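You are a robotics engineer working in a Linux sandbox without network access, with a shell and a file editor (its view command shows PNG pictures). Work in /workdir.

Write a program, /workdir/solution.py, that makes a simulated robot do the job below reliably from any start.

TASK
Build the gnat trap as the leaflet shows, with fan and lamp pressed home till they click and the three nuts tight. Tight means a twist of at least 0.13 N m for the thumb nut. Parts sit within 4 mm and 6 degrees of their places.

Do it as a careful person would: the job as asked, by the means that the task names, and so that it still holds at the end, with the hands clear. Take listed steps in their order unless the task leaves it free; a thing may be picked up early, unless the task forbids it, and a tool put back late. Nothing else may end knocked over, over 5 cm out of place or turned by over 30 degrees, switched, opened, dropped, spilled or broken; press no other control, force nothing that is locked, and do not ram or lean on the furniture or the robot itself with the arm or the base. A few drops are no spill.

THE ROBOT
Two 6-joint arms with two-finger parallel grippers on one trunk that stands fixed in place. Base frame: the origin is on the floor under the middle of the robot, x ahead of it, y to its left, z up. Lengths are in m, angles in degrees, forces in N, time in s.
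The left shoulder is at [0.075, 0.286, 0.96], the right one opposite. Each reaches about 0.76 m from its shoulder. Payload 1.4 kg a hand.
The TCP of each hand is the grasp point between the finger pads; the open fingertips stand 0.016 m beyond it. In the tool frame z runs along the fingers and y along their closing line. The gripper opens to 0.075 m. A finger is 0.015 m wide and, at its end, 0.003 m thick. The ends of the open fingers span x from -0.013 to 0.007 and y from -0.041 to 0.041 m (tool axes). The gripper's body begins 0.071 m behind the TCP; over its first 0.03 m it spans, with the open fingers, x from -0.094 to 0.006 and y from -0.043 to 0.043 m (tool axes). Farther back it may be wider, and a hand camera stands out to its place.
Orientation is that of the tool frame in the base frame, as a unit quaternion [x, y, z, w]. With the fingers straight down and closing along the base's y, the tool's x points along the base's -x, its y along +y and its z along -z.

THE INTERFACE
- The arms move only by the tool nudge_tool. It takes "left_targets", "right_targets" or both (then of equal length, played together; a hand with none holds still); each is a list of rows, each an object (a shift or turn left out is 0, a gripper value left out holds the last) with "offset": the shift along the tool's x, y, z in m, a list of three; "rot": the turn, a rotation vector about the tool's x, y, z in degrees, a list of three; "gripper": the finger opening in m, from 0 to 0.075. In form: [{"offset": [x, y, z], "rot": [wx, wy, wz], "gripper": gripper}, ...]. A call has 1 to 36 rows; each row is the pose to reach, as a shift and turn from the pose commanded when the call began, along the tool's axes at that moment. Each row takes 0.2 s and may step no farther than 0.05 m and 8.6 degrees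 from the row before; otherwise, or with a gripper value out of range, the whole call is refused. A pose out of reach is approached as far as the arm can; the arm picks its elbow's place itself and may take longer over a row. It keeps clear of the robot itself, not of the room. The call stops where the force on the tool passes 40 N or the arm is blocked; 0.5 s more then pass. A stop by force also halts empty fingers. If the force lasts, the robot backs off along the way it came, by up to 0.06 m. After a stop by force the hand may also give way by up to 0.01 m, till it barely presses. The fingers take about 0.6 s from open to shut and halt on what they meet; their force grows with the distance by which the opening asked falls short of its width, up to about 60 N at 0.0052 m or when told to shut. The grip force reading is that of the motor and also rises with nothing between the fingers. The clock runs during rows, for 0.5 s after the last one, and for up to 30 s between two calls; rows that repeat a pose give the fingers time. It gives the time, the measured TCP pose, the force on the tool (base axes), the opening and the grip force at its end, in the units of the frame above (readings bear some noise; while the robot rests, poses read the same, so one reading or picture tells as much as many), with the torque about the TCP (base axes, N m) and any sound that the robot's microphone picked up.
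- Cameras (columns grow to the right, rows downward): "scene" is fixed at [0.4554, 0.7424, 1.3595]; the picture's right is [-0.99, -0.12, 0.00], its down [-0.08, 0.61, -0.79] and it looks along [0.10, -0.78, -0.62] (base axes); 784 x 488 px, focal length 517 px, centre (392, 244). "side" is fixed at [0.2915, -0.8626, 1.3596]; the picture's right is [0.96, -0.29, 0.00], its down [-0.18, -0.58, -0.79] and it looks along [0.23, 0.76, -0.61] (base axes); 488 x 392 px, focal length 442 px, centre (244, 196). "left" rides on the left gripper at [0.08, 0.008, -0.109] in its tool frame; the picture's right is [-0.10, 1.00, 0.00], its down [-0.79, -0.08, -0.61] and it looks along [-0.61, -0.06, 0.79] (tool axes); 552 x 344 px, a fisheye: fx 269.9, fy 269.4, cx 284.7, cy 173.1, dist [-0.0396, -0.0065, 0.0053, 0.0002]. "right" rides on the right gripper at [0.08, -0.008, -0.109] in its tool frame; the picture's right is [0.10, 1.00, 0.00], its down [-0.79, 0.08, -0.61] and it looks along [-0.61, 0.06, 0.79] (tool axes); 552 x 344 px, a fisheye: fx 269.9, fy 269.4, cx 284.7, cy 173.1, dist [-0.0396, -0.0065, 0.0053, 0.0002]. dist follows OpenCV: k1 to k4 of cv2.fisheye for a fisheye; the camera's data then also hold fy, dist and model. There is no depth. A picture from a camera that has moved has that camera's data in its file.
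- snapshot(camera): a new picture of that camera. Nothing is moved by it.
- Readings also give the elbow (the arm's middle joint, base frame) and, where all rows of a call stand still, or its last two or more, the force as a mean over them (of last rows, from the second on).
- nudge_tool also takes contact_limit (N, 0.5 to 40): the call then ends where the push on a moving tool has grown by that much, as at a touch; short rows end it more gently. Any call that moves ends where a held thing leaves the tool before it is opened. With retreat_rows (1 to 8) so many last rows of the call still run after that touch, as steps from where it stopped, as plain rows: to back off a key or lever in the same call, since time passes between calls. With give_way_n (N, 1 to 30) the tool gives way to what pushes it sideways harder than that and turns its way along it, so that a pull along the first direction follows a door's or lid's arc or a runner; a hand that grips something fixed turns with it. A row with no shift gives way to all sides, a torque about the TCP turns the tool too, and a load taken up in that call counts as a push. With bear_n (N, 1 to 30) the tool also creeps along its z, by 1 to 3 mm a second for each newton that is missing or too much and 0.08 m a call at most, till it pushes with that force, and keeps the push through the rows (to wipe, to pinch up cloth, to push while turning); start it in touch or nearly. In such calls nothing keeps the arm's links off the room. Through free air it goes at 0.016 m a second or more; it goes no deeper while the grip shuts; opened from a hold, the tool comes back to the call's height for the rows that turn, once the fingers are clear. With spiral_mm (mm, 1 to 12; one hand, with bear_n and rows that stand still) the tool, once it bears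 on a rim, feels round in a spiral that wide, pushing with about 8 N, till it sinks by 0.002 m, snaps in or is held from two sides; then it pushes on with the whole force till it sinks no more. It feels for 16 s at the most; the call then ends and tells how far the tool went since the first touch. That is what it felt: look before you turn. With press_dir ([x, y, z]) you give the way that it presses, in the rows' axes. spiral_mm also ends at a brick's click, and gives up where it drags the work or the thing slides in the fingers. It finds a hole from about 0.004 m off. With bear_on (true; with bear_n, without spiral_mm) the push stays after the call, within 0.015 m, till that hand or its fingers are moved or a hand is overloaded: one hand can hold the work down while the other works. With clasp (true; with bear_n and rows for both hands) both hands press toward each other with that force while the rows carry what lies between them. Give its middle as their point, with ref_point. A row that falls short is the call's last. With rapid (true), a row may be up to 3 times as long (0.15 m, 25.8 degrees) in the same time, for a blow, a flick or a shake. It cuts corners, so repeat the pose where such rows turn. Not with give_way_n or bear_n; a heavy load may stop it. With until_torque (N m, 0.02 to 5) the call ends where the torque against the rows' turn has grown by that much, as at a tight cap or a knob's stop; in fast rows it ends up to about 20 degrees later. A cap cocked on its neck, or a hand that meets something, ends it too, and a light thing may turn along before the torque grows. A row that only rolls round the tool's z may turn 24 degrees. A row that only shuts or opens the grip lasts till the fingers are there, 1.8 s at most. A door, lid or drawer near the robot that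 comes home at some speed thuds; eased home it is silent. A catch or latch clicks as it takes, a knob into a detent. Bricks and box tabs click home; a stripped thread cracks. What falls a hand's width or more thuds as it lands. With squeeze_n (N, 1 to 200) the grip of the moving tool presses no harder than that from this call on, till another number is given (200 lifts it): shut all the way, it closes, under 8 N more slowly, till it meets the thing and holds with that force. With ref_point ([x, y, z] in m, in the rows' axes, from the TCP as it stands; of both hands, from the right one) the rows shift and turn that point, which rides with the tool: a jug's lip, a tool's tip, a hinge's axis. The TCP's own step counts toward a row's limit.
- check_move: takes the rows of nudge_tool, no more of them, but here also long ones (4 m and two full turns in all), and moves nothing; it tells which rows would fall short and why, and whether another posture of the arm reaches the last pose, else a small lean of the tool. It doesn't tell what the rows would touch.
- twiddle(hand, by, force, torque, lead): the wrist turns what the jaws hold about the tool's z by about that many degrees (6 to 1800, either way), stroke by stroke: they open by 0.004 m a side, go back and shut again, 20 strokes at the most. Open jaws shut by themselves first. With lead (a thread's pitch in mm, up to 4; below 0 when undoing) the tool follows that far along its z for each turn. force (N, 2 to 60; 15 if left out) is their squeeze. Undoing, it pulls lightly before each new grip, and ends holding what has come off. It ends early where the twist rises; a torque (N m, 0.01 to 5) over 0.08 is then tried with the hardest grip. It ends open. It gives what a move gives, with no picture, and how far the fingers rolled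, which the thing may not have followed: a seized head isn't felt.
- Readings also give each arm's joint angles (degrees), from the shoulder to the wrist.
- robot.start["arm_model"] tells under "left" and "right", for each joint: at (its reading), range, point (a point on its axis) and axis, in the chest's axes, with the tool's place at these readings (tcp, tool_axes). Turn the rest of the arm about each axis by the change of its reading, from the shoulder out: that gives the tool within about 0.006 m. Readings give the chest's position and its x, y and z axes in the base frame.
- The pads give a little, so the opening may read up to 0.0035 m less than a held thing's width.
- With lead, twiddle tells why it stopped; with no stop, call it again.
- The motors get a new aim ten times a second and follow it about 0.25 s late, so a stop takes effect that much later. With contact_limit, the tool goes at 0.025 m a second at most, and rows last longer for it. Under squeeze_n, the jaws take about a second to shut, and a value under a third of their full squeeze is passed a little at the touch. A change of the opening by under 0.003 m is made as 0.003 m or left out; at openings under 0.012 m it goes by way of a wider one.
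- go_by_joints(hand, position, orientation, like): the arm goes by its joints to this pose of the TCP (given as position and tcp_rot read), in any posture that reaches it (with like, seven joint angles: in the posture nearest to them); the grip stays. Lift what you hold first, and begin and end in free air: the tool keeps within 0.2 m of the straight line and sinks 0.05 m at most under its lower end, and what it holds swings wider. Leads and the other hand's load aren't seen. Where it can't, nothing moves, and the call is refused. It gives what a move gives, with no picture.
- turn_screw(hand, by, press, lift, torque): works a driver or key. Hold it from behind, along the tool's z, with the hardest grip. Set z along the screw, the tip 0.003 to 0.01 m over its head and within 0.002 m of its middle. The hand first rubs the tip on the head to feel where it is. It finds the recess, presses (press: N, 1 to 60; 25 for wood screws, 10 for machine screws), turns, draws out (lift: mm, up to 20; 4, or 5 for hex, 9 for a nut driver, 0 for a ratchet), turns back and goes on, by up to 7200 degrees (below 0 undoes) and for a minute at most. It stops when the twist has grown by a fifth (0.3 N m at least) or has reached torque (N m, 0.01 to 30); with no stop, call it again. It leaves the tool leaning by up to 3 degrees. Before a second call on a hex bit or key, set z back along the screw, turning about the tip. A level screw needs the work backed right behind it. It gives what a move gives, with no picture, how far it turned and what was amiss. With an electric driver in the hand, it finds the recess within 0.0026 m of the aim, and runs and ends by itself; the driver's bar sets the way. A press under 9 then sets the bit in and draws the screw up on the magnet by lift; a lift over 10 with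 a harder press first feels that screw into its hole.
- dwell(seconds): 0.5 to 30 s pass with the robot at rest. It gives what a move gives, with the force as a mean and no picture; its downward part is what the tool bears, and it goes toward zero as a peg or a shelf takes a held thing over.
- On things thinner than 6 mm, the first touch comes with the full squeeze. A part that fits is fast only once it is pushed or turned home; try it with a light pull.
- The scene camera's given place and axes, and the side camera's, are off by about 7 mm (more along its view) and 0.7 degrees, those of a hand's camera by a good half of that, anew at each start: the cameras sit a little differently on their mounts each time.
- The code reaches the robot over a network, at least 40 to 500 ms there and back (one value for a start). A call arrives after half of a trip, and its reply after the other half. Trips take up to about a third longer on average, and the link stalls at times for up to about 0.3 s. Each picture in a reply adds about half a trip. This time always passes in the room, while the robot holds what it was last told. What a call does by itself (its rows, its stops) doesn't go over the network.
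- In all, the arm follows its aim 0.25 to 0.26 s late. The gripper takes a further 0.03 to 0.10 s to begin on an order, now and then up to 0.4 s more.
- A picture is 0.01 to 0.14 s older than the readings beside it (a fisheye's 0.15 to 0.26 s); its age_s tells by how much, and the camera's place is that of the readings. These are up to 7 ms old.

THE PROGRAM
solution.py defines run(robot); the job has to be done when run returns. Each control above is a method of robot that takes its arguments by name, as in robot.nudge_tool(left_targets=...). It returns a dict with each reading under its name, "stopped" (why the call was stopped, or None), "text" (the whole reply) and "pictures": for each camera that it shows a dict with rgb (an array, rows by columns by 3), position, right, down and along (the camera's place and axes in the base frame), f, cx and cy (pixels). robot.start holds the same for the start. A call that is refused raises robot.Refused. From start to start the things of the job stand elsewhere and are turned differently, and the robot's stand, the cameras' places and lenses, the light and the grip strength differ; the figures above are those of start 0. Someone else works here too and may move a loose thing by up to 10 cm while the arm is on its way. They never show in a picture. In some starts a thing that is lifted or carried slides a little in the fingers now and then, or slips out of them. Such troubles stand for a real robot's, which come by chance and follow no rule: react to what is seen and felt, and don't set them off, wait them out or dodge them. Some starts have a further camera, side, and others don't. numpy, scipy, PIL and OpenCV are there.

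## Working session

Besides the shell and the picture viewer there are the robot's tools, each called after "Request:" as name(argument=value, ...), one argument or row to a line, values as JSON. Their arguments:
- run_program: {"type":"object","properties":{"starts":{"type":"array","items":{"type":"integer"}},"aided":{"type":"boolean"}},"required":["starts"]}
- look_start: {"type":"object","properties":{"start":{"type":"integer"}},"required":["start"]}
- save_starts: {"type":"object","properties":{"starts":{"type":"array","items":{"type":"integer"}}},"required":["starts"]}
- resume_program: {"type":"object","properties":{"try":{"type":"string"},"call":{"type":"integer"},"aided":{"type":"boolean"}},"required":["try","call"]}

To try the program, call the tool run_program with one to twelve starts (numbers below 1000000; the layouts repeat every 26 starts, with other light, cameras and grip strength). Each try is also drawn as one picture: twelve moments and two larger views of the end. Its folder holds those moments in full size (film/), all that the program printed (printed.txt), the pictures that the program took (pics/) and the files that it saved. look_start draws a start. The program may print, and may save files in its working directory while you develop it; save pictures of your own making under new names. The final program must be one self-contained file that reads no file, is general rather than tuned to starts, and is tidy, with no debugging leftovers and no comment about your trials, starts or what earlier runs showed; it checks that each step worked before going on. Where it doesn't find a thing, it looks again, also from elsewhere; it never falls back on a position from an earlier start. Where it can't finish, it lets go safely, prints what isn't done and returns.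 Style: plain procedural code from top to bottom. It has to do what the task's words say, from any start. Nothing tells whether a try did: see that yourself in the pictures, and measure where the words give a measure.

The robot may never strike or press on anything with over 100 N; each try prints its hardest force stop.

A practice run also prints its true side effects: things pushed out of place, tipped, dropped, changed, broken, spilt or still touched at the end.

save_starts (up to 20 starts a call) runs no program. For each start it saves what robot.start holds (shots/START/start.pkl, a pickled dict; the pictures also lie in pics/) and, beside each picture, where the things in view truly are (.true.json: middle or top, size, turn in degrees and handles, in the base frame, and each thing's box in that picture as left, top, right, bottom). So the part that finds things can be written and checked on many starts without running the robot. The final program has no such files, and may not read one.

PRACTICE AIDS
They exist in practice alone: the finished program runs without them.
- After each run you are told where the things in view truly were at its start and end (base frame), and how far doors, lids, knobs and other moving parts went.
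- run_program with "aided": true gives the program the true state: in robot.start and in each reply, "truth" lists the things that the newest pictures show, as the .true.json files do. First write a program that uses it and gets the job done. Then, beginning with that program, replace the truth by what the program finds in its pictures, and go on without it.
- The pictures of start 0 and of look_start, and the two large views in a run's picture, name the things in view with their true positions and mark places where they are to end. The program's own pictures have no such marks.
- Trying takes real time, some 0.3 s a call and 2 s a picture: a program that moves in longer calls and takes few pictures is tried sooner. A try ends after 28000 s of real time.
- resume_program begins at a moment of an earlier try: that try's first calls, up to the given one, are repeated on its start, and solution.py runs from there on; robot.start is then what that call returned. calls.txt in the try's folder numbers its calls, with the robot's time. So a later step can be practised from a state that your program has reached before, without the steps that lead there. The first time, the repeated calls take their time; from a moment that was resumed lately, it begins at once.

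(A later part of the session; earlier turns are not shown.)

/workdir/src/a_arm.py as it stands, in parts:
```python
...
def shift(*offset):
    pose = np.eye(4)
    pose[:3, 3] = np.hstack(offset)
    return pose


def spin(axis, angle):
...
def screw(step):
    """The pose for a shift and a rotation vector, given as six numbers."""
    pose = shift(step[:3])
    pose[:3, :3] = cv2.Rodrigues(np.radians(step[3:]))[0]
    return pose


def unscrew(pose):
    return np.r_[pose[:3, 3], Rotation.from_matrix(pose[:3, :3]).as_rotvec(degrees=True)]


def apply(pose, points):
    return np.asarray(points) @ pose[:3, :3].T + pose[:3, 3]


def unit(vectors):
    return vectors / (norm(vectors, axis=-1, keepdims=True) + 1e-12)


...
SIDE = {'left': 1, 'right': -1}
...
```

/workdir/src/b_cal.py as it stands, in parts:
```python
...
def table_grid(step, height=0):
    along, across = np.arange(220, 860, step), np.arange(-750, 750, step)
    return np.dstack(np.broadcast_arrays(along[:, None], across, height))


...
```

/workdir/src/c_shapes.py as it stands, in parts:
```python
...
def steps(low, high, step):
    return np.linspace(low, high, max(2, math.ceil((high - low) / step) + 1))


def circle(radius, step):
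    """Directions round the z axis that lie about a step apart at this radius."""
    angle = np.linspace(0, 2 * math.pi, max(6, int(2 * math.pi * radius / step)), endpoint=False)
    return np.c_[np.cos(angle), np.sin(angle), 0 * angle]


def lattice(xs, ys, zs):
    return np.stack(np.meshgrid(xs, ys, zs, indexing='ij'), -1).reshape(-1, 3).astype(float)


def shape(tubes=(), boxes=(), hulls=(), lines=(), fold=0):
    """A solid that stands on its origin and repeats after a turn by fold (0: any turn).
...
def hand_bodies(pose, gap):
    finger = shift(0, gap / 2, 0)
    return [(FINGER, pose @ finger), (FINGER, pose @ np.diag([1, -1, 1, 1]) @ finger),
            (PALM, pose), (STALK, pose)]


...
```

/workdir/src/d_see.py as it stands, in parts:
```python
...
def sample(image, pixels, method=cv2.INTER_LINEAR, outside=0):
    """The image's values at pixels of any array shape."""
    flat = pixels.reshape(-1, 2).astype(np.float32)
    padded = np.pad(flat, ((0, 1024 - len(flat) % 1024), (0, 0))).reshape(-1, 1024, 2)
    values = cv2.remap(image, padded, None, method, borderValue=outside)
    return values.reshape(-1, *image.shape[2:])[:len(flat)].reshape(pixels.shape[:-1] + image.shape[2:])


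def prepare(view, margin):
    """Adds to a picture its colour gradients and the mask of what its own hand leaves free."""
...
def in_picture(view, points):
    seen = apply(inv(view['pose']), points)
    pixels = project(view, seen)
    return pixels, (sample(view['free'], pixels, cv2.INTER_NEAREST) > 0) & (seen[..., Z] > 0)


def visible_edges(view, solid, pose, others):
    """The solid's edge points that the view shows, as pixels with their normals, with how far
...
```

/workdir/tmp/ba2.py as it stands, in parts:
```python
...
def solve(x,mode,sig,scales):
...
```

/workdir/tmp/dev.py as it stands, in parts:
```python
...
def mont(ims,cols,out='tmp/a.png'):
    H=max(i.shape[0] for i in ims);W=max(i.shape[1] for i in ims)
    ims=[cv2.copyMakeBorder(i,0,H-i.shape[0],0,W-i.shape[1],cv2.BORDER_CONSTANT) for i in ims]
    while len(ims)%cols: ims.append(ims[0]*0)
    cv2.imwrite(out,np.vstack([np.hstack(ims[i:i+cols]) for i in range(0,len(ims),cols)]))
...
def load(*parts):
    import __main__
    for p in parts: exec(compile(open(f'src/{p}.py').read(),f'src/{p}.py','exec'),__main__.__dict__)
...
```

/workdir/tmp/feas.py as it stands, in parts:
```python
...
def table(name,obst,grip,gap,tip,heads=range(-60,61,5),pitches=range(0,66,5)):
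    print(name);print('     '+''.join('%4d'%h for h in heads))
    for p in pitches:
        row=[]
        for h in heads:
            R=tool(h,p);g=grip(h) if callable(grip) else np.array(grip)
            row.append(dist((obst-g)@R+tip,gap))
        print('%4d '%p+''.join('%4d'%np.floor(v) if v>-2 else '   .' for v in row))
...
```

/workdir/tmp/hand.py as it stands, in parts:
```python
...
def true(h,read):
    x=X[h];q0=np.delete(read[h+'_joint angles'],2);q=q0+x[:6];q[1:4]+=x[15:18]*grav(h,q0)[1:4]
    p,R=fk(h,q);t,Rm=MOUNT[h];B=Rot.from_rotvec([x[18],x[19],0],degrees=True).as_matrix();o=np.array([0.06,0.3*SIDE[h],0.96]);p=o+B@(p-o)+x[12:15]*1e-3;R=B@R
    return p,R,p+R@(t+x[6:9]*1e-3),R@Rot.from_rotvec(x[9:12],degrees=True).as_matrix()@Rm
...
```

```bash
cd /workdir; cat src/c_shapes.py src/d_see.py; cat tmp/dev.py; cat tmp/e.py
```

```text
# ------------------------------------------------------------------------------- shapes

UP = np.array([0.0, 0, 1])
ROD_RING, ROD_TOP = 64, 175
WOOD, GREEN, GREY, BLACK, YELLOW, ORANGE, BLUE, VIOLET, GRASS, UNSEEN = range(10)


def steps(low, high, step):
    return np.linspace(low, high, max(2, math.ceil((high - low) / step) + 1))


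def circle(radius, step):
    """Directions round the z axis that lie about a step apart at this radius."""
    angle = np.linspace(0, 2 * math.pi, max(6, int(2 * math.pi * radius / step)), endpoint=False)
    return np.c_[np.cos(angle), np.sin(angle), 0 * angle]


def lattice(xs, ys, zs):
    return np.stack(np.meshgrid(xs, ys, zs, indexing='ij'), -1).reshape(-1, 3).astype(float)


def shape(tubes=(), boxes=(), hulls=(), lines=(), fold=0):
    """A solid that stands on its origin and repeats after a turn by fold (0: any turn).

    A tube is (distance from the axis, inner radius, outer radius, bottom, top, colour, whether
    its edges show); off the axis there are three of it. A box is (xs, ys, zs, colour).
    """
    tubes = np.array([(*apply(spin(Z, angle), [ring, 0, 0])[:2], *rest) for ring, *rest in tubes
                      for angle in ((0, 120, 240) if ring else (0,))]).reshape(-1, 8)
    skin, hulls, lines = [np.zeros((0, 4))], list(hulls), list(lines)
    for x, y, inner, outer, bottom, top, colour, _ in tubes:
        for radius in steps(inner, outer, 6):
            for z in steps(bottom, top, 4) if radius == outer or 0 < inner == radius else (bottom, top):
                skin.append(np.insert(circle(radius, 5) * radius + [x, y, z], 3, colour, axis=1))
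    for *sides, colour in boxes:
        hulls.append(lattice(*sides))
        skin.append(np.insert(lattice(*[steps(*side, 6) for side in sides]), 3, colour, axis=1))
        lines += [(a, b) for a in hulls[-1] for b in hulls[-1] if (a == b).sum() == 2 and (a < b).any()]
    skin = np.vstack(skin)
    return {'tubes': tubes, 'lines': np.array(lines, float), 'fold': fold,
            'skin': skin[:, :3], 'paint': skin[:, 3].astype(int),
            'corners': np.vstack([skin[:, :3]] + hulls),
            'hulls': [np.unique(ConvexHull(hull).equations.round(6), axis=0) for hull in hulls]}


def path(*points):
    return list(zip(points, points[1:]))


BLADE = path((11, -4.5, 3), (29, -7.5, 1.5), (31.5, -5, 2.5), (31.5, 5, 7.5), (29, 7.5, 8.5), (11, 4.5, 7))
SHAPES = {
    'base': shape([(0, 0, 82, 0, 22.4, GREEN, 1), (0, 42.5, 45.6, 22.4, 30, GREEN, 1),
                   (ROD_RING, 0, 3, 22.4, ROD_TOP, UNSEEN, 1)], fold=120),
    'roof': shape([(0, 0, 88, 0, 4, GREEN, 1), (0, 0, 30, 4, 9, GREEN, 0),
                   (0, 0, 10, 13, 27, BLACK, 1), (0, 0, 11.7, 27, 33, BLACK, 1),
                   (ROD_RING, 0, 3.3, 0, 4, UNSEEN, 1)], fold=120),
    'duct': shape([(0, 38, 41, 0, 34, GREEN, 1), (0, 0, 11.6, 0, 11, UNSEEN, 1),
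                   (0, 0, 1.5, 11, 20, UNSEEN, 0), (ROD_RING, 3.6, 10, 0, 6, GREEN, 1),
                   (49, 0, 8, 0, 6, GREEN, 0)], fold=120),
    'rack': shape([], [((-52, 52), (-75, 75), (0, 10), ORANGE)], fold=180),
    'block': shape([(0, 0, 7, 0, 20, UNSEEN, 1)], [((-25, 25), (-30, 30), (0, 20), ORANGE)], fold=180),
    'grid': shape([(0, 37.8, 46, 0, 9, GREY, 1), (0, 6.9, 13, 9, 24, GREY, 1),
                   (0, 13, 37.8, 7, 9, UNSEEN, 0)]),
    'cup': shape([(0, 38, 41, 0, 40, GREY, 1), (0, 13.2, 16.6, 4, 10.5, GREY, 1),
                  (0, 0, 38, 0, 4, GREY, 0)]),
    'rotor': shape([(0, 0, 8, 0, 20, BLUE, 1), (0, 8, 32, 0, 1, BLUE, 0), (0, 8, 32, 0, 10, UNSEEN, 0)],
                   lines=[apply(spin(Z, 72 * i), line) for i in range(5) for line in BLADE], fold=72),
    'lamp': shape([(0, 0, 10, 21, 47, VIOLET, 1), (0, 0, 11, 13, 21, UNSEEN, 1),
                   (0, 0, 6, 0, 13, YELLOW, 1)]),
    'lure': shape([(0, 0, 12.5, 0, 24, YELLOW, 1)]),
    'nut': shape([(0, 3.3, 11, 0, 12, YELLOW, 1)]),
    'long': shape([(0, 3.4, 8, 0, 88, BLACK, 1)]),
    'short': shape([(0, 3.4, 8, 0, 44, GREY, 1)]),
}
SHAPES['rotor']['tubes'] = SHAPES['rotor']['tubes'][:1]

# A finger, from its pad outward; its sections are (far edge, thickness, z).
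SECTIONS = [(-4, 2.6, 16), (-21, 5.1, 0), (-35, 7.7, -14), (-55, 16, -32), (-92, 22, -46), (-92, 24, -58)]
FINGER = shape(hulls=[np.vstack([lattice((x, 6.5), (0, y), [z]) for x, y, z in SECTIONS[i:j]])
                      for i, j in ((0, 2), (1, 3), (2, 4), (3, 6))],
               lines=path((6, 2.9, 12), (6, 5.1, 0), (6, 7.7, -14), (6, 21, -45))
               + path((-6, 0.6, 14), (-21, 0.9, 0), (-40, 2.4, -20)))
PALM = shape(hulls=[lattice((-92, 7), (-40, 40), (-60, -52)), lattice((-94, 7), (-45, 45), (-84, -60)),
                    np.vstack([circle(31, 24) * 31 + [-44, 0, z] for z in (-80, -197)]),
                    lattice((-15, 20), (-8, 8), (-126, -114))])
STALK = shape(hulls=[lattice((20, 80), (-12, 12), (-126, -114)), lattice((72, 104), (-22, 22), (-136, -104))])


def hand_bodies(pose, gap):
    finger = shift(0, gap / 2, 0)
    return [(FINGER, pose @ finger), (FINGER, pose @ np.diag([1, -1, 1, 1]) @ finger),
            (PALM, pose), (STALK, pose)]


def distance(solid, points):
    """How far each point lies outside the solid, at least."""
    tubes = solid['tubes']
    radial = norm(points[:, None, :2] - tubes[:, :2], axis=2)
    across = np.maximum(radial - tubes[:, 3], np.where(tubes[:, 2] > 0, tubes[:, 2] - radial, -99))
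    along = np.maximum(tubes[:, 4] - points[:, 2:], points[:, 2:] - tubes[:, 5])
    faces = [(planes[:, :3] @ points.T + planes[:, 3:]).max(0) for planes in solid['hulls']]
    return np.vstack([np.maximum(across, along).T] + faces).min(0)


def blocked(solid, points, eye, margin):
    """Whether the solid, grown by the margin, lies between each point and the eye."""
    way = eye - points + 1e-9
    x, y, inner, outer, bottom, top = solid['tubes'].T[:6, :, None]
    ends = (np.array([bottom - margin, top + margin]) - points[:, Z]) / way[:, Z]
    enter, leave = ends.min(0).clip(0, 1), ends.max(0).clip(0, 1)
    x, y = points[:, X] - x, points[:, Y] - y
    nearest = -(x * way[:, X] + y * way[:, Y]) / (way[:, :2] ** 2).sum(1)
    radial = [np.hypot(x + at * way[:, X], y + at * way[:, Y])
              for at in (enter, leave, nearest.clip(enter, leave))]
    hit = ((enter < leave) & (radial[2] < outer + margin)
           & (np.maximum(*radial[:2]) > inner - margin)).any(0)
    for planes in solid['hulls']:
        rate = planes[:, :3] @ way.T + 1e-12
        at = (margin - planes[:, 3:] - planes[:, :3] @ points.T) / rate
        hit |= np.where(rate < 0, at, 0).max(0).clip(0) < np.where(rate > 0, at, 1).min(0).clip(max=1)
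    return hit


def hidden(bodies, points, eye, margin):
    hit = np.zeros(len(points), bool)
    for solid, pose in bodies:
        hit |= blocked(solid, apply(inv(pose), points), apply(inv(pose), eye), margin)
    return hit


def outline(solid, eye):
    """Points on the edges that show from the eye, with their tangents and outward directions."""
    edges = []
    for x, y, inner, outer, bottom, top, *_ in solid['tubes'][solid['tubes'][:, 7] > 0]:
        step = norm(eye - [x, y, (bottom + top) / 2]) / 90
        for radius, sign in ((outer, 1), (inner, -1))[:1 + (inner > 0)]:
            radial = circle(radius, step)
            edges += [(radial * radius + [x, y, z], np.cross(UP, radial), sign * radial + up * UP)
                      for z, up in ((bottom, -1), (top, 1))]
        away = norm(eye[:2] - [x, y])
        for side in (-1, 1) if away > outer and top - bottom > 7 else ():
            radial = spin(Z, bearing(eye[:2] - [x, y]) + side * math.degrees(math.acos(outer / away)))[:3, X]
            heights = steps(bottom + 1.5, top - 1.5, step ** 2 * 90 / away)
            edges.append((radial * outer + [x, y, 0] + np.outer(heights, UP), UP, radial))
    for a, b in solid['lines']:
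        count = math.ceil(norm(b - a) / norm(eye - a) * 70)
        edges.append((a + np.outer(np.arange(count) + 0.5, b - a) / count, unit(b - a), 0))
    return [np.vstack(column) for column in zip(*[np.broadcast_arrays(*edge) for edge in edges])]


# ------------------------------------------------------------------------------- fitting shapes to pictures

RANDOM = np.random.default_rng(0)


def sample(image, pixels, method=cv2.INTER_LINEAR, outside=0):
    """The image's values at pixels of any array shape."""
    flat = pixels.reshape(-1, 2).astype(np.float32)
    padded = np.pad(flat, ((0, 1024 - len(flat) % 1024), (0, 0))).reshape(-1, 1024, 2)
    values = cv2.remap(image, padded, None, method, borderValue=outside)
    return values.reshape(-1, *image.shape[2:])[:len(flat)].reshape(pixels.shape[:-1] + image.shape[2:])


def prepare(view, margin):
    """Adds to a picture its colour gradients and the mask of what its own hand leaves free."""
    height, width = view['rgb'].shape[:2]
    ray = rays(view, np.dstack(np.meshgrid(np.arange(1, width, 3), np.arange(1, height, 3))))
    covered = hidden(view['own'], apply(view['pose'], ray.reshape(-1, 3) * 400), view['pose'][:3, 3], margin)
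    free = ~covered.reshape(ray.shape[:2]) & (ray[..., Z] > 0.53)
    view['free'] = np.pad(free.repeat(3, 0).repeat(3, 1)[2:height - 2, 2:width - 2], 2).astype(np.uint8)
    smooth = cv2.GaussianBlur(np.sqrt(view['rgb'] + np.float32(20)), (0, 0), 0.6)
    view['slopes'] = [cv2.Scharr(smooth, -1, dx, 1 - dx, scale=1 / 32) for dx in (1, 0)]


def contrast(view, pixels, normals):
    """How strongly the picture changes along the normals, and not across them."""
    gx, gy = [sample(slope, pixels, cv2.INTER_CUBIC) for slope in view['slopes']]
    nx, ny = normals[..., :1], normals[..., 1:]
    return norm(gx * nx + gy * ny, axis=-1) - 0.5 * norm(gy * nx - gx * ny, axis=-1)


def in_picture(view, points):
    seen = apply(inv(view['pose']), points)
    pixels = project(view, seen)
    return pixels, (sample(view['free'], pixels, cv2.INTER_NEAREST) > 0) & (seen[..., Z] > 0)


def visible_edges(view, solid, pose, others):
    """The solid's edge points that the view shows, as pixels with their normals, with how far
    they move for a small move of the solid, and how far for a swelling of it."""
    eye = view['pose'][:3, 3]
    points, tangents, outward = outline(solid, apply(inv(pose), eye))
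    placed = apply(pose, points)
    shown = in_picture(view, placed)[1] & ~blocked(solid, points, apply(inv(pose), eye), -0.1)
    shown[shown] = ~hidden(others, placed[shown], eye, 0.8)
    points, tangents, outward = points[shown], tangents[shown], outward[shown]
    to_camera = inv(view['pose']) @ pose
    pixels = project(view, apply(to_camera, points))
    rate = np.stack([project(view, apply(to_camera, points + step)) - pixels
                     for step in np.eye(3) * 0.01], -1) / 0.01
    normals = unit(np.einsum('nij,nj->ni', rate, tangents))[:, ::-1] * [-1, 1]
    motion = np.concatenate([rate, np.radians(np.cross(points[:, None], rate))], -1)
    swell = np.einsum('ni,nij,nj->n', normals, rate, outward) / norm(rate[:, 0], axis=1)
    return pixels, normals, motion, swell


def fit(solid, pose, spread, views, others):
    """Fits a solid to the edges in the views, given the covariance of its pose about its own axes.

    Gives the information matrix and vector of the measured move, the share of edge points that
    found an edge, and their number.
    """
    def edges(move):
        return [(view, *visible_edges(view, solid, pose @ screw(move), others)) for view in views]

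    move, seen = np.zeros(6), edges(np.zeros(6))
    count = sum(len(pixels) for _, pixels, *_ in seen)
    if count < 10:
        return np.zeros((6, 6)), move, 0, 0
    values, vectors = np.linalg.eigh(spread)
    root, best = vectors * np.sqrt(values.clip(0)), np.zeros(6)
    doubt = max(np.abs(motion @ root).max(initial=0) for *_, motion, _ in seen)
    for width in [width for width in (1.3, 0.5, 0.2) if width * doubt > 0.7]:
        trials = np.vstack([best, best + width * RANDOM.normal(size=(500, 6))])
        scores, every = [], slice(None, None, math.ceil(count / 130))
        for view, pixels, normals, motion, _ in seen:
            moved = pixels[every] + np.tensordot(trials @ root.T, motion[every], (1, 2))
            scores.append(np.tanh(contrast(view, moved, normals[every]).clip(0) / 0.35))
        best = trials[np.argmax(min(count, 60) * np.hstack(scores).mean(1) - 0.4 * (trials ** 2).sum(1))]
        move = root @ best
    offsets = np.arange(-2.5, 2.6, 0.25)
    for width in (1.5, 1, 0.7):
        rows, misses, strengths = [], [], []
        for view, pixels, normals, motion, swell in edges(move) if move.any() else seen:
            profile = contrast(view, pixels[:, None] + offsets[:, None] * normals[:, None], normals[:, None])
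            left, middle, right = profile[:, :-2], profile[:, 1:-1], profile[:, 2:]
            peaks = np.tanh(middle / 0.35) * ((middle > left) & (middle >= right) & (middle > 0.05))
            peak = np.arange(len(pixels)), (peaks / (1 + (offsets[1:-1] / width) ** 2)).argmax(1)
            vertex = (left - right) / np.minimum(left + right - 2 * middle, -1e-9) / 2
            misses.append(offsets[1:-1][peak[1]] + 0.25 * vertex[peak].clip(-1, 1))
            rows.append(np.c_[np.einsum('ni,nij->nj', normals, motion), swell])
            strengths.append(peaks[peak])
        rows, misses, strengths = np.vstack(rows), np.hstack(misses), np.hstack(strengths)
        left_over = misses
        for _ in range(3):
            weights = strengths / (1 + (left_over / width) ** 2) ** 2
            weighted = rows.T * weights / (0.45 ** 2 * max(1, weights.sum() / 25 / len(views)))
            matrix, vector = weighted @ rows, weighted @ (misses + rows[:, :6] @ move)
            swelling = matrix[6] / (matrix[6, 6] + 0.4 ** -2)
            matrix, vector = matrix - np.outer(swelling, matrix[6]), vector - swelling * vector[6]
            better = spread @ np.linalg.solve(np.eye(6) + matrix[:6, :6] @ spread, vector[:6])
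            swollen = (vector[6] - matrix[6, :6] @ better) * 0.4 ** 2
            left_over = misses - rows @ np.r_[better - move, swollen]
        move = better
    support = np.sum((strengths > 0.3) & (np.abs(left_over) < 0.9)) / max(1, len(misses))
    return matrix[:6, :6], vector[:6], support, len(misses)


import pickle,cv2,numpy as np,sys,glob,time
np.set_printoptions(precision=2,suppress=True,linewidth=200)
def mont(ims,cols,out='tmp/a.png'):
    H=max(i.shape[0] for i in ims);W=max(i.shape[1] for i in ims)
    ims=[cv2.copyMakeBorder(i,0,H-i.shape[0],0,W-i.shape[1],cv2.BORDER_CONSTANT) for i in ims]
    while len(ims)%cols: ims.append(ims[0]*0)
    cv2.imwrite(out,np.vstack([np.hstack(ims[i:i+cols]) for i in range(0,len(ims),cols)]))
def survey_log(s):
    return pickle.load(open(sorted(glob.glob(f'runs/009_start{s}/log.pkl')+glob.glob(f'runs/010_start{s}/log.pkl'))[0],'rb'))
def load(*parts):
    import __main__
    for p in parts: exec(compile(open(f'src/{p}.py').read(),f'src/{p}.py','exec'),__main__.__dict__)
def raw_views(L):
    import __main__ as m
    V=[]
    for e in L:
        h=e['h'];P=m.shift(np.multiply(e['read'][h+'_position'],1000)-[0,0,720]);P[:3,:3]=m.Rotation.from_quat(e['read'][h+'_tcp_rot']).as_matrix()
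        V.append(dict(e['pic'],hand=h,q=m.joints_for(h,P),gap=e['read'][h+'_finger_gap']*1000))
    return V
import pickle
NOW={};AIM={};LOG=[]
def read_pose(hand):
    pose=shift(np.multiply(NOW[hand+'_position'],1000)-[0,0,TABLE]);pose[:3,:3]=Rotation.from_quat(NOW[hand+'_tcp_rot']).as_matrix();return pose
def play(robot,hand,poses,**k):
    for i in range(0,len(poses),36):
        rows=[unscrew(inv(AIM[hand])@p) for p in poses[i:i+36]]
        r=robot.nudge_tool(**{hand+'_targets':[dict(offset=(w[:3]/1000).tolist(),rot=w[3:].tolist()) for w in rows]},**k)
        NOW.update(r);AIM[hand]=poses[i:i+36][-1]
        if r['stopped'] or 'reach' in r['text']: print('!!',r['text']);AIM[hand]=read_pose(hand);return
def glide(robot,hand,pose):
    a,b=joints_for(hand,AIM[hand]),joints_for(hand,pose)
    n=2
    while True:
        P=[chain(hand,a+(b-a)*(1-math.cos(math.pi*i/n))/2)[-1] for i in range(n+1)]
        W=np.array([unscrew(inv(p)@q) for p,q in zip(P,P[1:])])
        if norm(W[:,:3],axis=1).max()<45 and norm(W[:,3:],axis=1).max()<8: break
        n+=1
    play(robot,hand,P[1:]+P[-1:]*2)
def snap(robot,hand,tag=''):
    r=robot.snapshot(camera=hand)
    LOG.append(dict(tag=tag,h=hand,pic=r['pictures'][hand],truth=r.get('truth'),read={k:v for k,v in NOW.items() if k not in('pictures','truth','text')},aim=AIM[hand]))
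SURVEY=[(290,460,240,10,0,0),(420,500,240,-40,10,0),(530,420,240,20,25,0),(560,220,240,-25,30,0),(450,250,240,45,10,0),(450,90,250,-10,20,-20),(330,80,240,-60,-5,0),(260,170,300,-10,15,20),(300,300,260,-50,0,0)]
def park(robot,hand): glide(robot,hand,shift(240,450*SIDE[hand],280)@pointing(30*SIDE[hand],0))
def run(robot):
    import time
    t0=time.time()
    NOW.update(robot.start)
    for h in SIDE: AIM[h]=read_pose(h)
    for h in SIDE: park(robot,h)
    for h,s in SIDE.items():
        for x,y,z,a,b,c in SURVEY:
            glide(robot,h,shift(x,s*y,z)@pointing(s*a,b,s*c));snap(robot,h)
            print(h,unscrew(inv(AIM[h])@read_pose(h)).round(1),NOW['time'],round(time.time()-t0,1))
        park(robot,h)
    pickle.dump((LOG,robot.start.get('truth')),open('log.pkl','wb'))
```

View /workdir/start0/pics/000_scene.png

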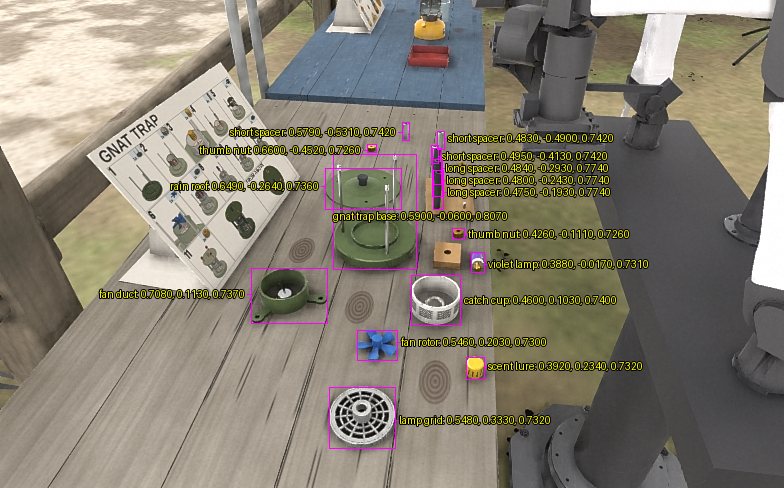

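```bash
cd /workdir; ls shots/0 shots/0/pics; python3 -c "
import json,glob
for f in glob.glob('shots/0/pics/*scene.true.json'):
    d=json.load(open(f))
    for t in d['things']: print(t)
"; ls runs/009_start0 runs/009_start0/pics | head -40
```

```text
shots/0:
pics
start.pkl

shots/0/pics:
000_left.json
000_left.png
000_left.true.json
000_right.json
000_right.png
000_right.true.json
000_scene.json
000_scene.png
000_scene.true.json
000_side.json
000_side.png
000_side.true.json
{'name': 'gnat trap base', 'centre': [0.59, -0.06, 0.807], 'size': [0.164, 0.164, 0.175], 'yaw': -90.0, 'tilt': 0, 'foot_top_z': [0.72, 0.895], 'box': [333, 154, 416, 269]}
{'name': 'catch cup', 'centre': [0.46, 0.103, 0.74], 'size': [0.082, 0.082, 0.04], 'yaw': 2.0, 'tilt': 0, 'foot_top_z': [0.72, 0.76], 'box': [411, 275, 460, 325]}
{'name': 'scent lure', 'centre': [0.392, 0.234, 0.732], 'size': [0.025, 0.025, 0.024], 'yaw': -13.0, 'tilt': 0, 'foot_top_z': [0.72, 0.744], 'box': [466, 357, 484, 379]}
{'name': 'fan duct', 'centre': [0.708, 0.113, 0.737], 'size': [0.131, 0.117, 0.034], 'yaw': 91.0, 'tilt': 0, 'foot_top_z': [0.72, 0.754], 'box': [251, 268, 327, 323]}
{'name': 'lamp grid', 'centre': [0.548, 0.333, 0.732], 'size': [0.092, 0.09, 0.024], 'yaw': -15.0, 'tilt': 0, 'foot_top_z': [0.72, 0.744], 'box': [329, 387, 395, 448]}
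{'name': 'rain roof', 'centre': [0.649, -0.264, 0.736], 'size': [0.176, 0.176, 0.033], 'yaw': -104.0, 'tilt': 0, 'foot_top_z': [0.72, 0.753], 'box': [325, 168, 401, 209]}
{'name': 'short spacer', 'centre': [0.495, -0.413, 0.742], 'size': [0.016, 0.016, 0.044], 'yaw': 0.0, 'tilt': 0, 'foot_top_z': [0.72, 0.764], 'box': [431, 145, 438, 163]}
{'name': 'long spacer', 'centre': [0.475, -0.193, 0.774], 'size': [0.016, 0.016, 0.088], 'yaw': -85.0, 'tilt': 0, 'foot_top_z': [0.73, 0.818], 'box': [433, 170, 443, 209]}
{'name': 'short spacer', 'centre': [0.579, -0.531, 0.742], 'size': [0.016, 0.016, 0.044], 'yaw': -17.0, 'tilt': 0, 'foot_top_z': [0.72, 0.764], 'box': [402, 122, 409, 140]}
{'name': 'long spacer', 'centre': [0.48, -0.243, 0.774], 'size': [0.016, 0.016, 0.088], 'yaw': -85.0, 'tilt': 0, 'foot_top_z': [0.73, 0.818], 'box': [432, 159, 442, 196]}
{'name': 'short spacer', 'centre': [0.483, -0.49, 0.742], 'size': [0.016, 0.016, 0.044], 'yaw': 88.0, 'tilt': 0, 'foot_top_z': [0.72, 0.764], 'box': [437, 131, 444, 149]}
{'name': 'long spacer', 'centre': [0.484, -0.293, 0.774], 'size': [0.016, 0.016, 0.088], 'yaw': -85.0, 'tilt': 0, 'foot_top_z': [0.73, 0.818], 'box': [432, 148, 441, 184]}
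{'name': 'fan rotor', 'centre': [0.546, 0.203, 0.73], 'size': [0.062, 0.064, 0.02], 'yaw': 84.0, 'tilt': 0, 'foot_top_z': [0.72, 0.74], 'box': [357, 330, 397, 360]}
{'name': 'violet lamp', 'centre': [0.388, -0.017, 0.731], 'size': [0.022, 0.022, 0.047], 'yaw': -166.0, 'tilt': 92, 'foot_top_z': [0.718, 0.744], 'box': [471, 252, 484, 272]}
{'name': 'thumb nut', 'centre': [0.426, -0.111, 0.726], 'size': [0.022, 0.022, 0.012], 'yaw': -22.0, 'tilt': 0, 'foot_top_z': [0.72, 0.732], 'box': [452, 228, 464, 239]}
{'name': 'thumb nut', 'centre': [0.66, -0.452, 0.726], 'size': [0.022, 0.022, 0.012], 'yaw': 13.0, 'tilt': 0, 'foot_top_z': [0.72, 0.732], 'box': [367, 144, 376, 152]}
runs/009_start0:
calls.txt
film
film.png
log.pkl
pics
printed.txt
solution.py

runs/009_start0/pics:
000_left.json
000_left.png
000_right.json
000_right.png
000_scene.json
000_scene.png
000_side.json
000_side.png
005_left.json
005_left.png
008_left.json
008_left.png
010_left.json
010_left.png
013_left.json
013_left.png
015_left.json
015_left.png
018_left.json
018_left.png
021_left.json
021_left.png
023_left.json
023_left.png
026_left.json
026_left.png
030_right.json
030_right.png
033_right.json
033_right.png
```

```bash
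cd /workdir; cat > tmp/t.py <<'E'
exec(open('tmp/dev.py').read()); load('a_arm','b_cal','c_shapes','d_see')
NAMES={'gnat trap base':'base','catch cup':'cup','scent lure':'lure','fan duct':'duct','lamp grid':'grid','rain roof':'roof','short spacer':'short','long spacer':'long','fan rotor':'rotor','violet lamp':'lamp','thumb nut':'nut'}
s=int(sys.argv[1])
V,x,C,truth=pickle.load(open(f'tmp/cal{s}.pkl','rb'))
print(V[0].keys(), type(truth))
for v in V:
    e=x[:31] if v['hand']=='left' else x[31:]
    v['own']=hand_bodies(v['pose']@inv(CAMERA[v['hand']]@screw(e[MOUNT])),v['gap'])[:3]; prepare(v,2)
T=[]
for t in truth:
    k=NAMES[t['name']]; P=shift(t['centre'][0]*1000,t['centre'][1]*1000,t['foot_top_z'][0]*1000-720)@spin(Z,t['yaw']+90)
    if k=='duct': P=P@shift(-15.8,0,0)
    if t['tilt']>45: continue
    T.append([k,P,P.copy()])
for t in T:
    k,P,_=t; t0=time.time()
    for sp in (np.diag([8,8,0.1,0.01,0.01,3.])**2,np.diag([1.5,1.5,0.1,0.01,0.01,3.])**2):
        vs=[v for v in V if in_picture(v,P[None,:3,3]+[0,0,10])[1][0]]
        M,b,sup,n=fit(SHAPES[k],P,sp,vs,[(SHAPES[u[0]],u[1]) for u in T if u is not t])
        mv=sp@np.linalg.solve(np.eye(6)+M@sp,b); P=t[1]=P@screw(mv)
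    print(k,(P-t[2])[:3,3],round(unscrew(inv(t[2])@P)[5],1),len(vs),round(sup,2),n,round(time.time()-t0,2))
ims=[]
for v in [V[i] for i in map(int,sys.argv[2:])]:
    im=cv2.resize(v['rgb'][...,::-1],None,fx=2,fy=2,interpolation=cv2.INTER_CUBIC)
    for t in T:
        for p in visible_edges(v,SHAPES[t[0]],t[1],[(SHAPES[u[0]],u[1]) for u in T if u is not t])[0]: cv2.circle(im,tuple(np.int32((p*2+.5)*16)),12,(0,0,255),-1,cv2.LINE_AA,4)
    ims.append(im)
if ims: mont(ims,1)
E
python3 tmp/t.py 0 3 13
```

```text
dict_keys(['position', 'right', 'down', 'along', 'f', 'cx', 'cy', 'fy', 'dist', 'model', 'age_s', 'rgb', 'hand', 'q', 'gap', 'free', 'pose']) <class 'list'>
base [-8.11  7.94 -0.21] 1.0 8 0.75 3621 0.38
cup [-10.53   6.32   0.05] -0.0 11 0.75 1530 0.29
lure [-12.93   5.71   0.08] -0.0 8 0.83 232 0.15
duct [-12.29  10.54  -0.38] 1.1 10 0.65 1574 0.31
grid [-15.66   7.77  -0.08] -0.0 10 0.89 1474 0.28
roof [-5.33  9.46 -0.33] 0.4 12 0.77 1711 0.33
short [-2.23  6.52 -0.09] 0.0 9 0.78 219 0.15
long [-5.29  6.14  0.1 ] -0.0 10 0.89 464 0.2
short [-0.83  8.34 -0.08] -0.0 8 0.76 230 0.14
long [-5.2   6.51  0.03] -0.0 9 0.87 372 0.17
short [-1.07  6.11 -0.04] -0.0 8 0.83 239 0.14
long [-3.89  6.36 -0.02] -0.0 8 0.88 272 0.14
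rotor [-12.91   5.85   0.02] -15.3 9 0.72 604 0.25
nut [-7.45  5.77  0.18] 0.0 11 0.88 316 0.2
nut [-2.85 10.   -0.03] 0.0 7 0.91 166 0.12
```

View /workdir/tmp/a.png

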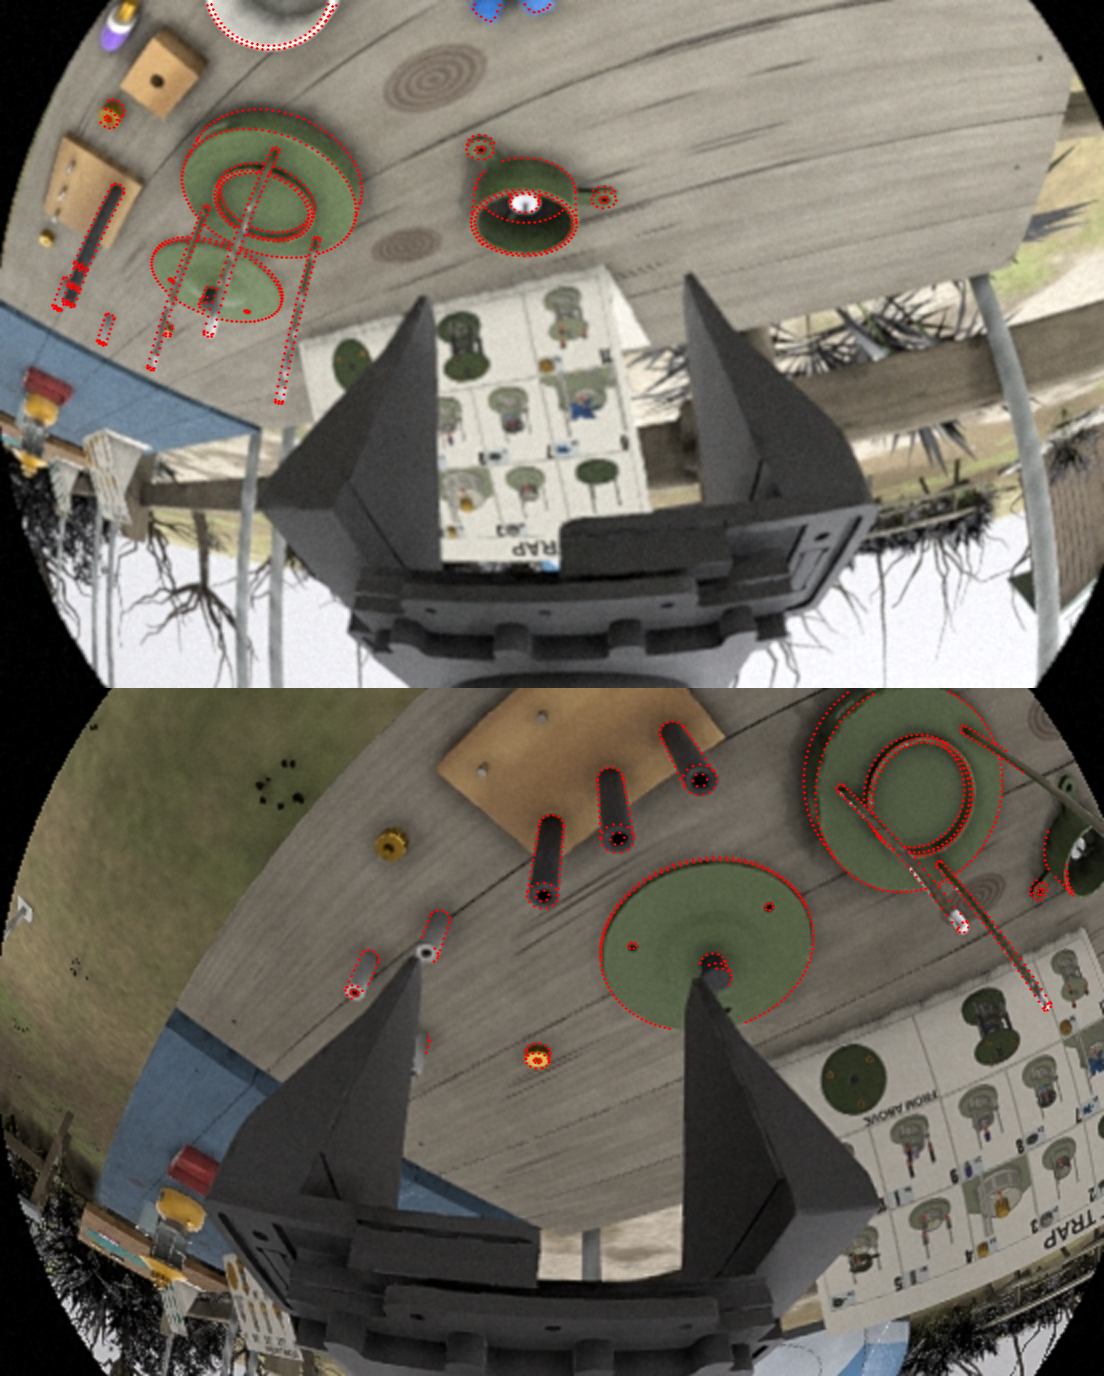

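```bash
cd /workdir; cat > src/e_find.py <<'E'
# ------------------------------------------------------------------------------- finding things

# Each colour's tone beside that of the table: log red/green, log blue/yellow, log brightness.
TONES = np.array([(0, 0, -0.1), (-0.16, -0.12, -0.5), (-0.04, 0.1, 0.1), (-0.03, 0.08, -1.1),
                  (0.13, -0.75, 0), (0.2, -0.35, 0.1), (-0.4, 0.65, -0.1), (0.25, 0.6, 0),
                  (-0.08, -0.33, -0.3)])
LEVELS = np.array([1, 4, 8, 12, 16, 20, 24, 32, 40, 48, 64, 80, 96])
CELL = 3


def tones(view):
    red, green, blue = np.log(cv2.GaussianBlur(view['rgb'] + np.float32(8), (0, 0), 1)).transpose(2, 0, 1)
    return np.dstack([red - green, blue - (red + green) / 2, (red + green + blue) / 3])


def table_tone(views):
    found = []
    for view in views:
        pixels, shown = in_picture(view, lattice(steps(400, 700, 9), steps(-500, 500, 9), [0]))
        found.append(sample(tones(view), pixels[shown]))
    return np.median(np.vstack(found), 0)


def paint(view, table):
    """Names each pixel's colour, given the table's tone in this camera."""
    tone = tones(view) - table.astype(np.float32)
    wooden = (norm(tone[..., :2] * [2, 1], axis=2) < 0.03) & (view['free'] > 0)
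    if wooden.sum() > 3000:
        tone[..., 2] -= np.median(tone[wooden, 2])
    unlike = [(((tone - colour) * np.float32([2, 1, 0.13])) ** 2).sum(2) for colour in TONES.astype(np.float32)]
    view['colours'] = np.argmin(unlike, 0).astype(np.uint8)


def colour_votes(views):
    """For each cell of the space over the table, the share of views that see each colour there."""
    votes = np.zeros((UNSEEN, len(LEVELS), *table_grid(CELL).shape[:2]), np.float32)
    for view in views:
        for level, height in enumerate(LEVELS):
            cells = table_grid(CELL, height)
            near = np.nonzero(norm(cells - view['pose'][:3, 3], axis=2) < 560)
            pixels, shown = in_picture(view, cells[near])
            votes[(sample(view['colours'], pixels, cv2.INTER_NEAREST), level, *near)] += shown
    return votes / (votes.sum(0) + 0.2)


def resting_poses(kind):
    solid = SHAPES[kind]
    poses = [spin(Z, angle) for angle in range(0, solid['fold'] if kind in ('duct', 'rack', 'block') else 1, 12)]
    if kind in ('lamp', 'short', 'long', 'lure'):
        radius, _, length = solid['skin'].max(0)
        poses += [spin(Z, angle) @ shift(-length / 2, 0, radius) @ spin(Y, 90)
                  for angle in range(0, 360 if kind == 'lamp' else 180, 15)]
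    return poses


def colour_matches(kind, votes, taken):
    """Poses in the free cells where the kind's colours fill its shape and end there, best first."""
    solid = SHAPES[kind]
    skin, colours = [solid[key][solid['paint'] != UNSEEN] for key in ('skin', 'paint')]
    planes = ConvexHull(skin).equations
    halo = skin + 9 * unit(skin - skin.mean(0))
    outside = (halo @ planes[:, :3].T + planes[:, 3]).max(1) > 4
    padded = np.pad(votes, ((0, 0), (0, 0), (40, 40), (40, 40)))

    def share(points, colours):
        probes = RANDOM.permutation(np.flatnonzero(points[:, Z] > 1))[:120]
        levels = np.abs(points[probes, 2:] - LEVELS).argmin(1)
        return sum(padded[colour, level, i:, j:][:len(taken), :taken.shape[1]] for colour, level, (i, j)
                   in zip(colours[probes], levels, np.rint(points[probes, :2] / CELL + 40).astype(int))) / len(probes)

    poses = resting_poses(kind)
    scores = np.array([share(apply(pose, skin), colours) - share(apply(pose, halo[outside]), colours[outside])
                       for pose in poses])
    best = np.where(taken, 0, scores.max(0))
    peaks = np.argwhere((best == cv2.dilate(best, np.ones((13, 13)))) & (best > 0.05))
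    return sorted([(best[i, j], shift(table_grid(CELL)[i, j]) @ poses[scores[:, i, j].argmax()])
                   for i, j in peaks], key=lambda match: -match[0])
E
cat > tmp/t.py <<'E'
exec(open('tmp/dev.py').read()); load('a_arm','b_cal','c_shapes','d_see','e_find')
for s in map(int,sys.argv[1:]):
    V,x,C,truth=pickle.load(open(f'tmp/cal{s}.pkl','rb'))
    t0=time.time()
    for v in V:
        e=x[:31] if v['hand']=='left' else x[31:]
        v['own']=hand_bodies(v['pose']@inv(CAMERA[v['hand']]@screw(e[MOUNT])),v['gap'])[:3]; prepare(v,2)
    for h in SIDE:
        t=table_tone([v for v in V if v['hand']==h])
        for v in V:
            if v['hand']==h: paint(v,t)
    t1=time.time();votes=colour_votes(V);t2=time.time()
    taken=np.zeros(votes.shape[2:],bool)
    for k in SHAPES:
        print(k,[(round(float(a),2),*P[:2,3].astype(int).tolist())+(('L',) if P[2,2]<.5 else ()) for a,P in colour_matches(k,votes,taken)[:5]])
    print(t1-t0,t2-t1,time.time()-t2)
    print([(t['name'][-6:],int(t['centre'][0]*1000),int(t['centre'][1]*1000)) for t in truth])
PAL=np.array([(120,140,160),(0,160,0),(255,255,255),(0,0,0),(0,255,255),(0,128,255),(255,0,0),(255,0,160),(100,200,100)],np.uint8)
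mont([im for i in (3,4,13,14) for im in (V[i]['rgb'][...,::-1],PAL[V[i]['colours']]*V[i]['free'][...,None])],2)
E
python3 tmp/t.py 0
```

```text
base [(0.53, 583, -51), (0.48, 634, -252), (0.28, 700, 120), (0.13, 646, -342), (0.11, 838, -228)]
roof [(0.82, 646, -255), (0.72, 592, -54), (0.38, 718, 141), (0.37, 760, 120), (0.36, 715, 105)]
duct [(0.48, 709, 126), (0.32, 655, -306), (0.31, 613, -27), (0.3, 709, -249), (0.29, 700, -228)]
rack [(0.72, 445, -240), (0.33, 391, -15), (0.31, 415, -54), (0.3, 439, -60), (0.3, 475, -39)]
block [(0.6, 436, -24), (0.36, 472, -285), (0.34, 415, -285), (0.34, 460, -192), (0.31, 412, -198)]
grid [(0.64, 535, 342), (0.27, 460, 102), (0.26, 850, -231), (0.24, 847, -120), (0.21, 814, -243)]
cup [(0.36, 529, 342), (0.34, 451, 111), (0.27, 817, -261), (0.23, 820, -132), (0.22, 844, -255)]
rotor [(0.49, 541, 195), (0.24, 517, -747), (0.18, 649, -750), (0.17, 697, -741), (0.08, 568, -750)]
lamp [(0.41, 372, 7, 'L'), (0.29, 426, -378, 'L'), (0.28, 390, 242, 'L'), (0.28, 423, -102, 'L'), (0.27, 422, -109, 'L')]
lure [(0.6, 389, 234, 'L'), (0.35, 421, -391, 'L'), (0.32, 424, -112, 'L'), (0.3, 662, -447, 'L'), (0.13, 392, -5, 'L')]
nut [(0.6, 382, 240), (0.58, 421, -384), (0.56, 418, -105), (0.52, 658, -444), (0.17, 379, 3)]
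long [(0.26, 733, 100, 'L'), (0.25, 484, -240), (0.24, 712, 62, 'L'), (0.24, 549, -277, 'L'), (0.21, 490, -288)]
short [(0.47, 852, -147, 'L'), (0.45, 484, -486), (0.45, 580, -525), (0.44, 496, -408), (0.43, 850, -88, 'L')]
1.6161985397338867 2.1263325214385986 1.0683462619781494
[('p base', 590, -60), ('ch cup', 460, 103), ('t lure', 392, 234), ('n duct', 708, 113), ('p grid', 548, 333), ('n roof', 649, -264), ('spacer', 495, -413), ('spacer', 475, -193), ('spacer', 579, -531), ('spacer', 480, -243), ('spacer', 483, -490), ('spacer', 484, -293), (' rotor', 546, 203), ('t lamp', 388, -17), ('mb nut', 426, -111), ('mb nut', 660, -452)]
```

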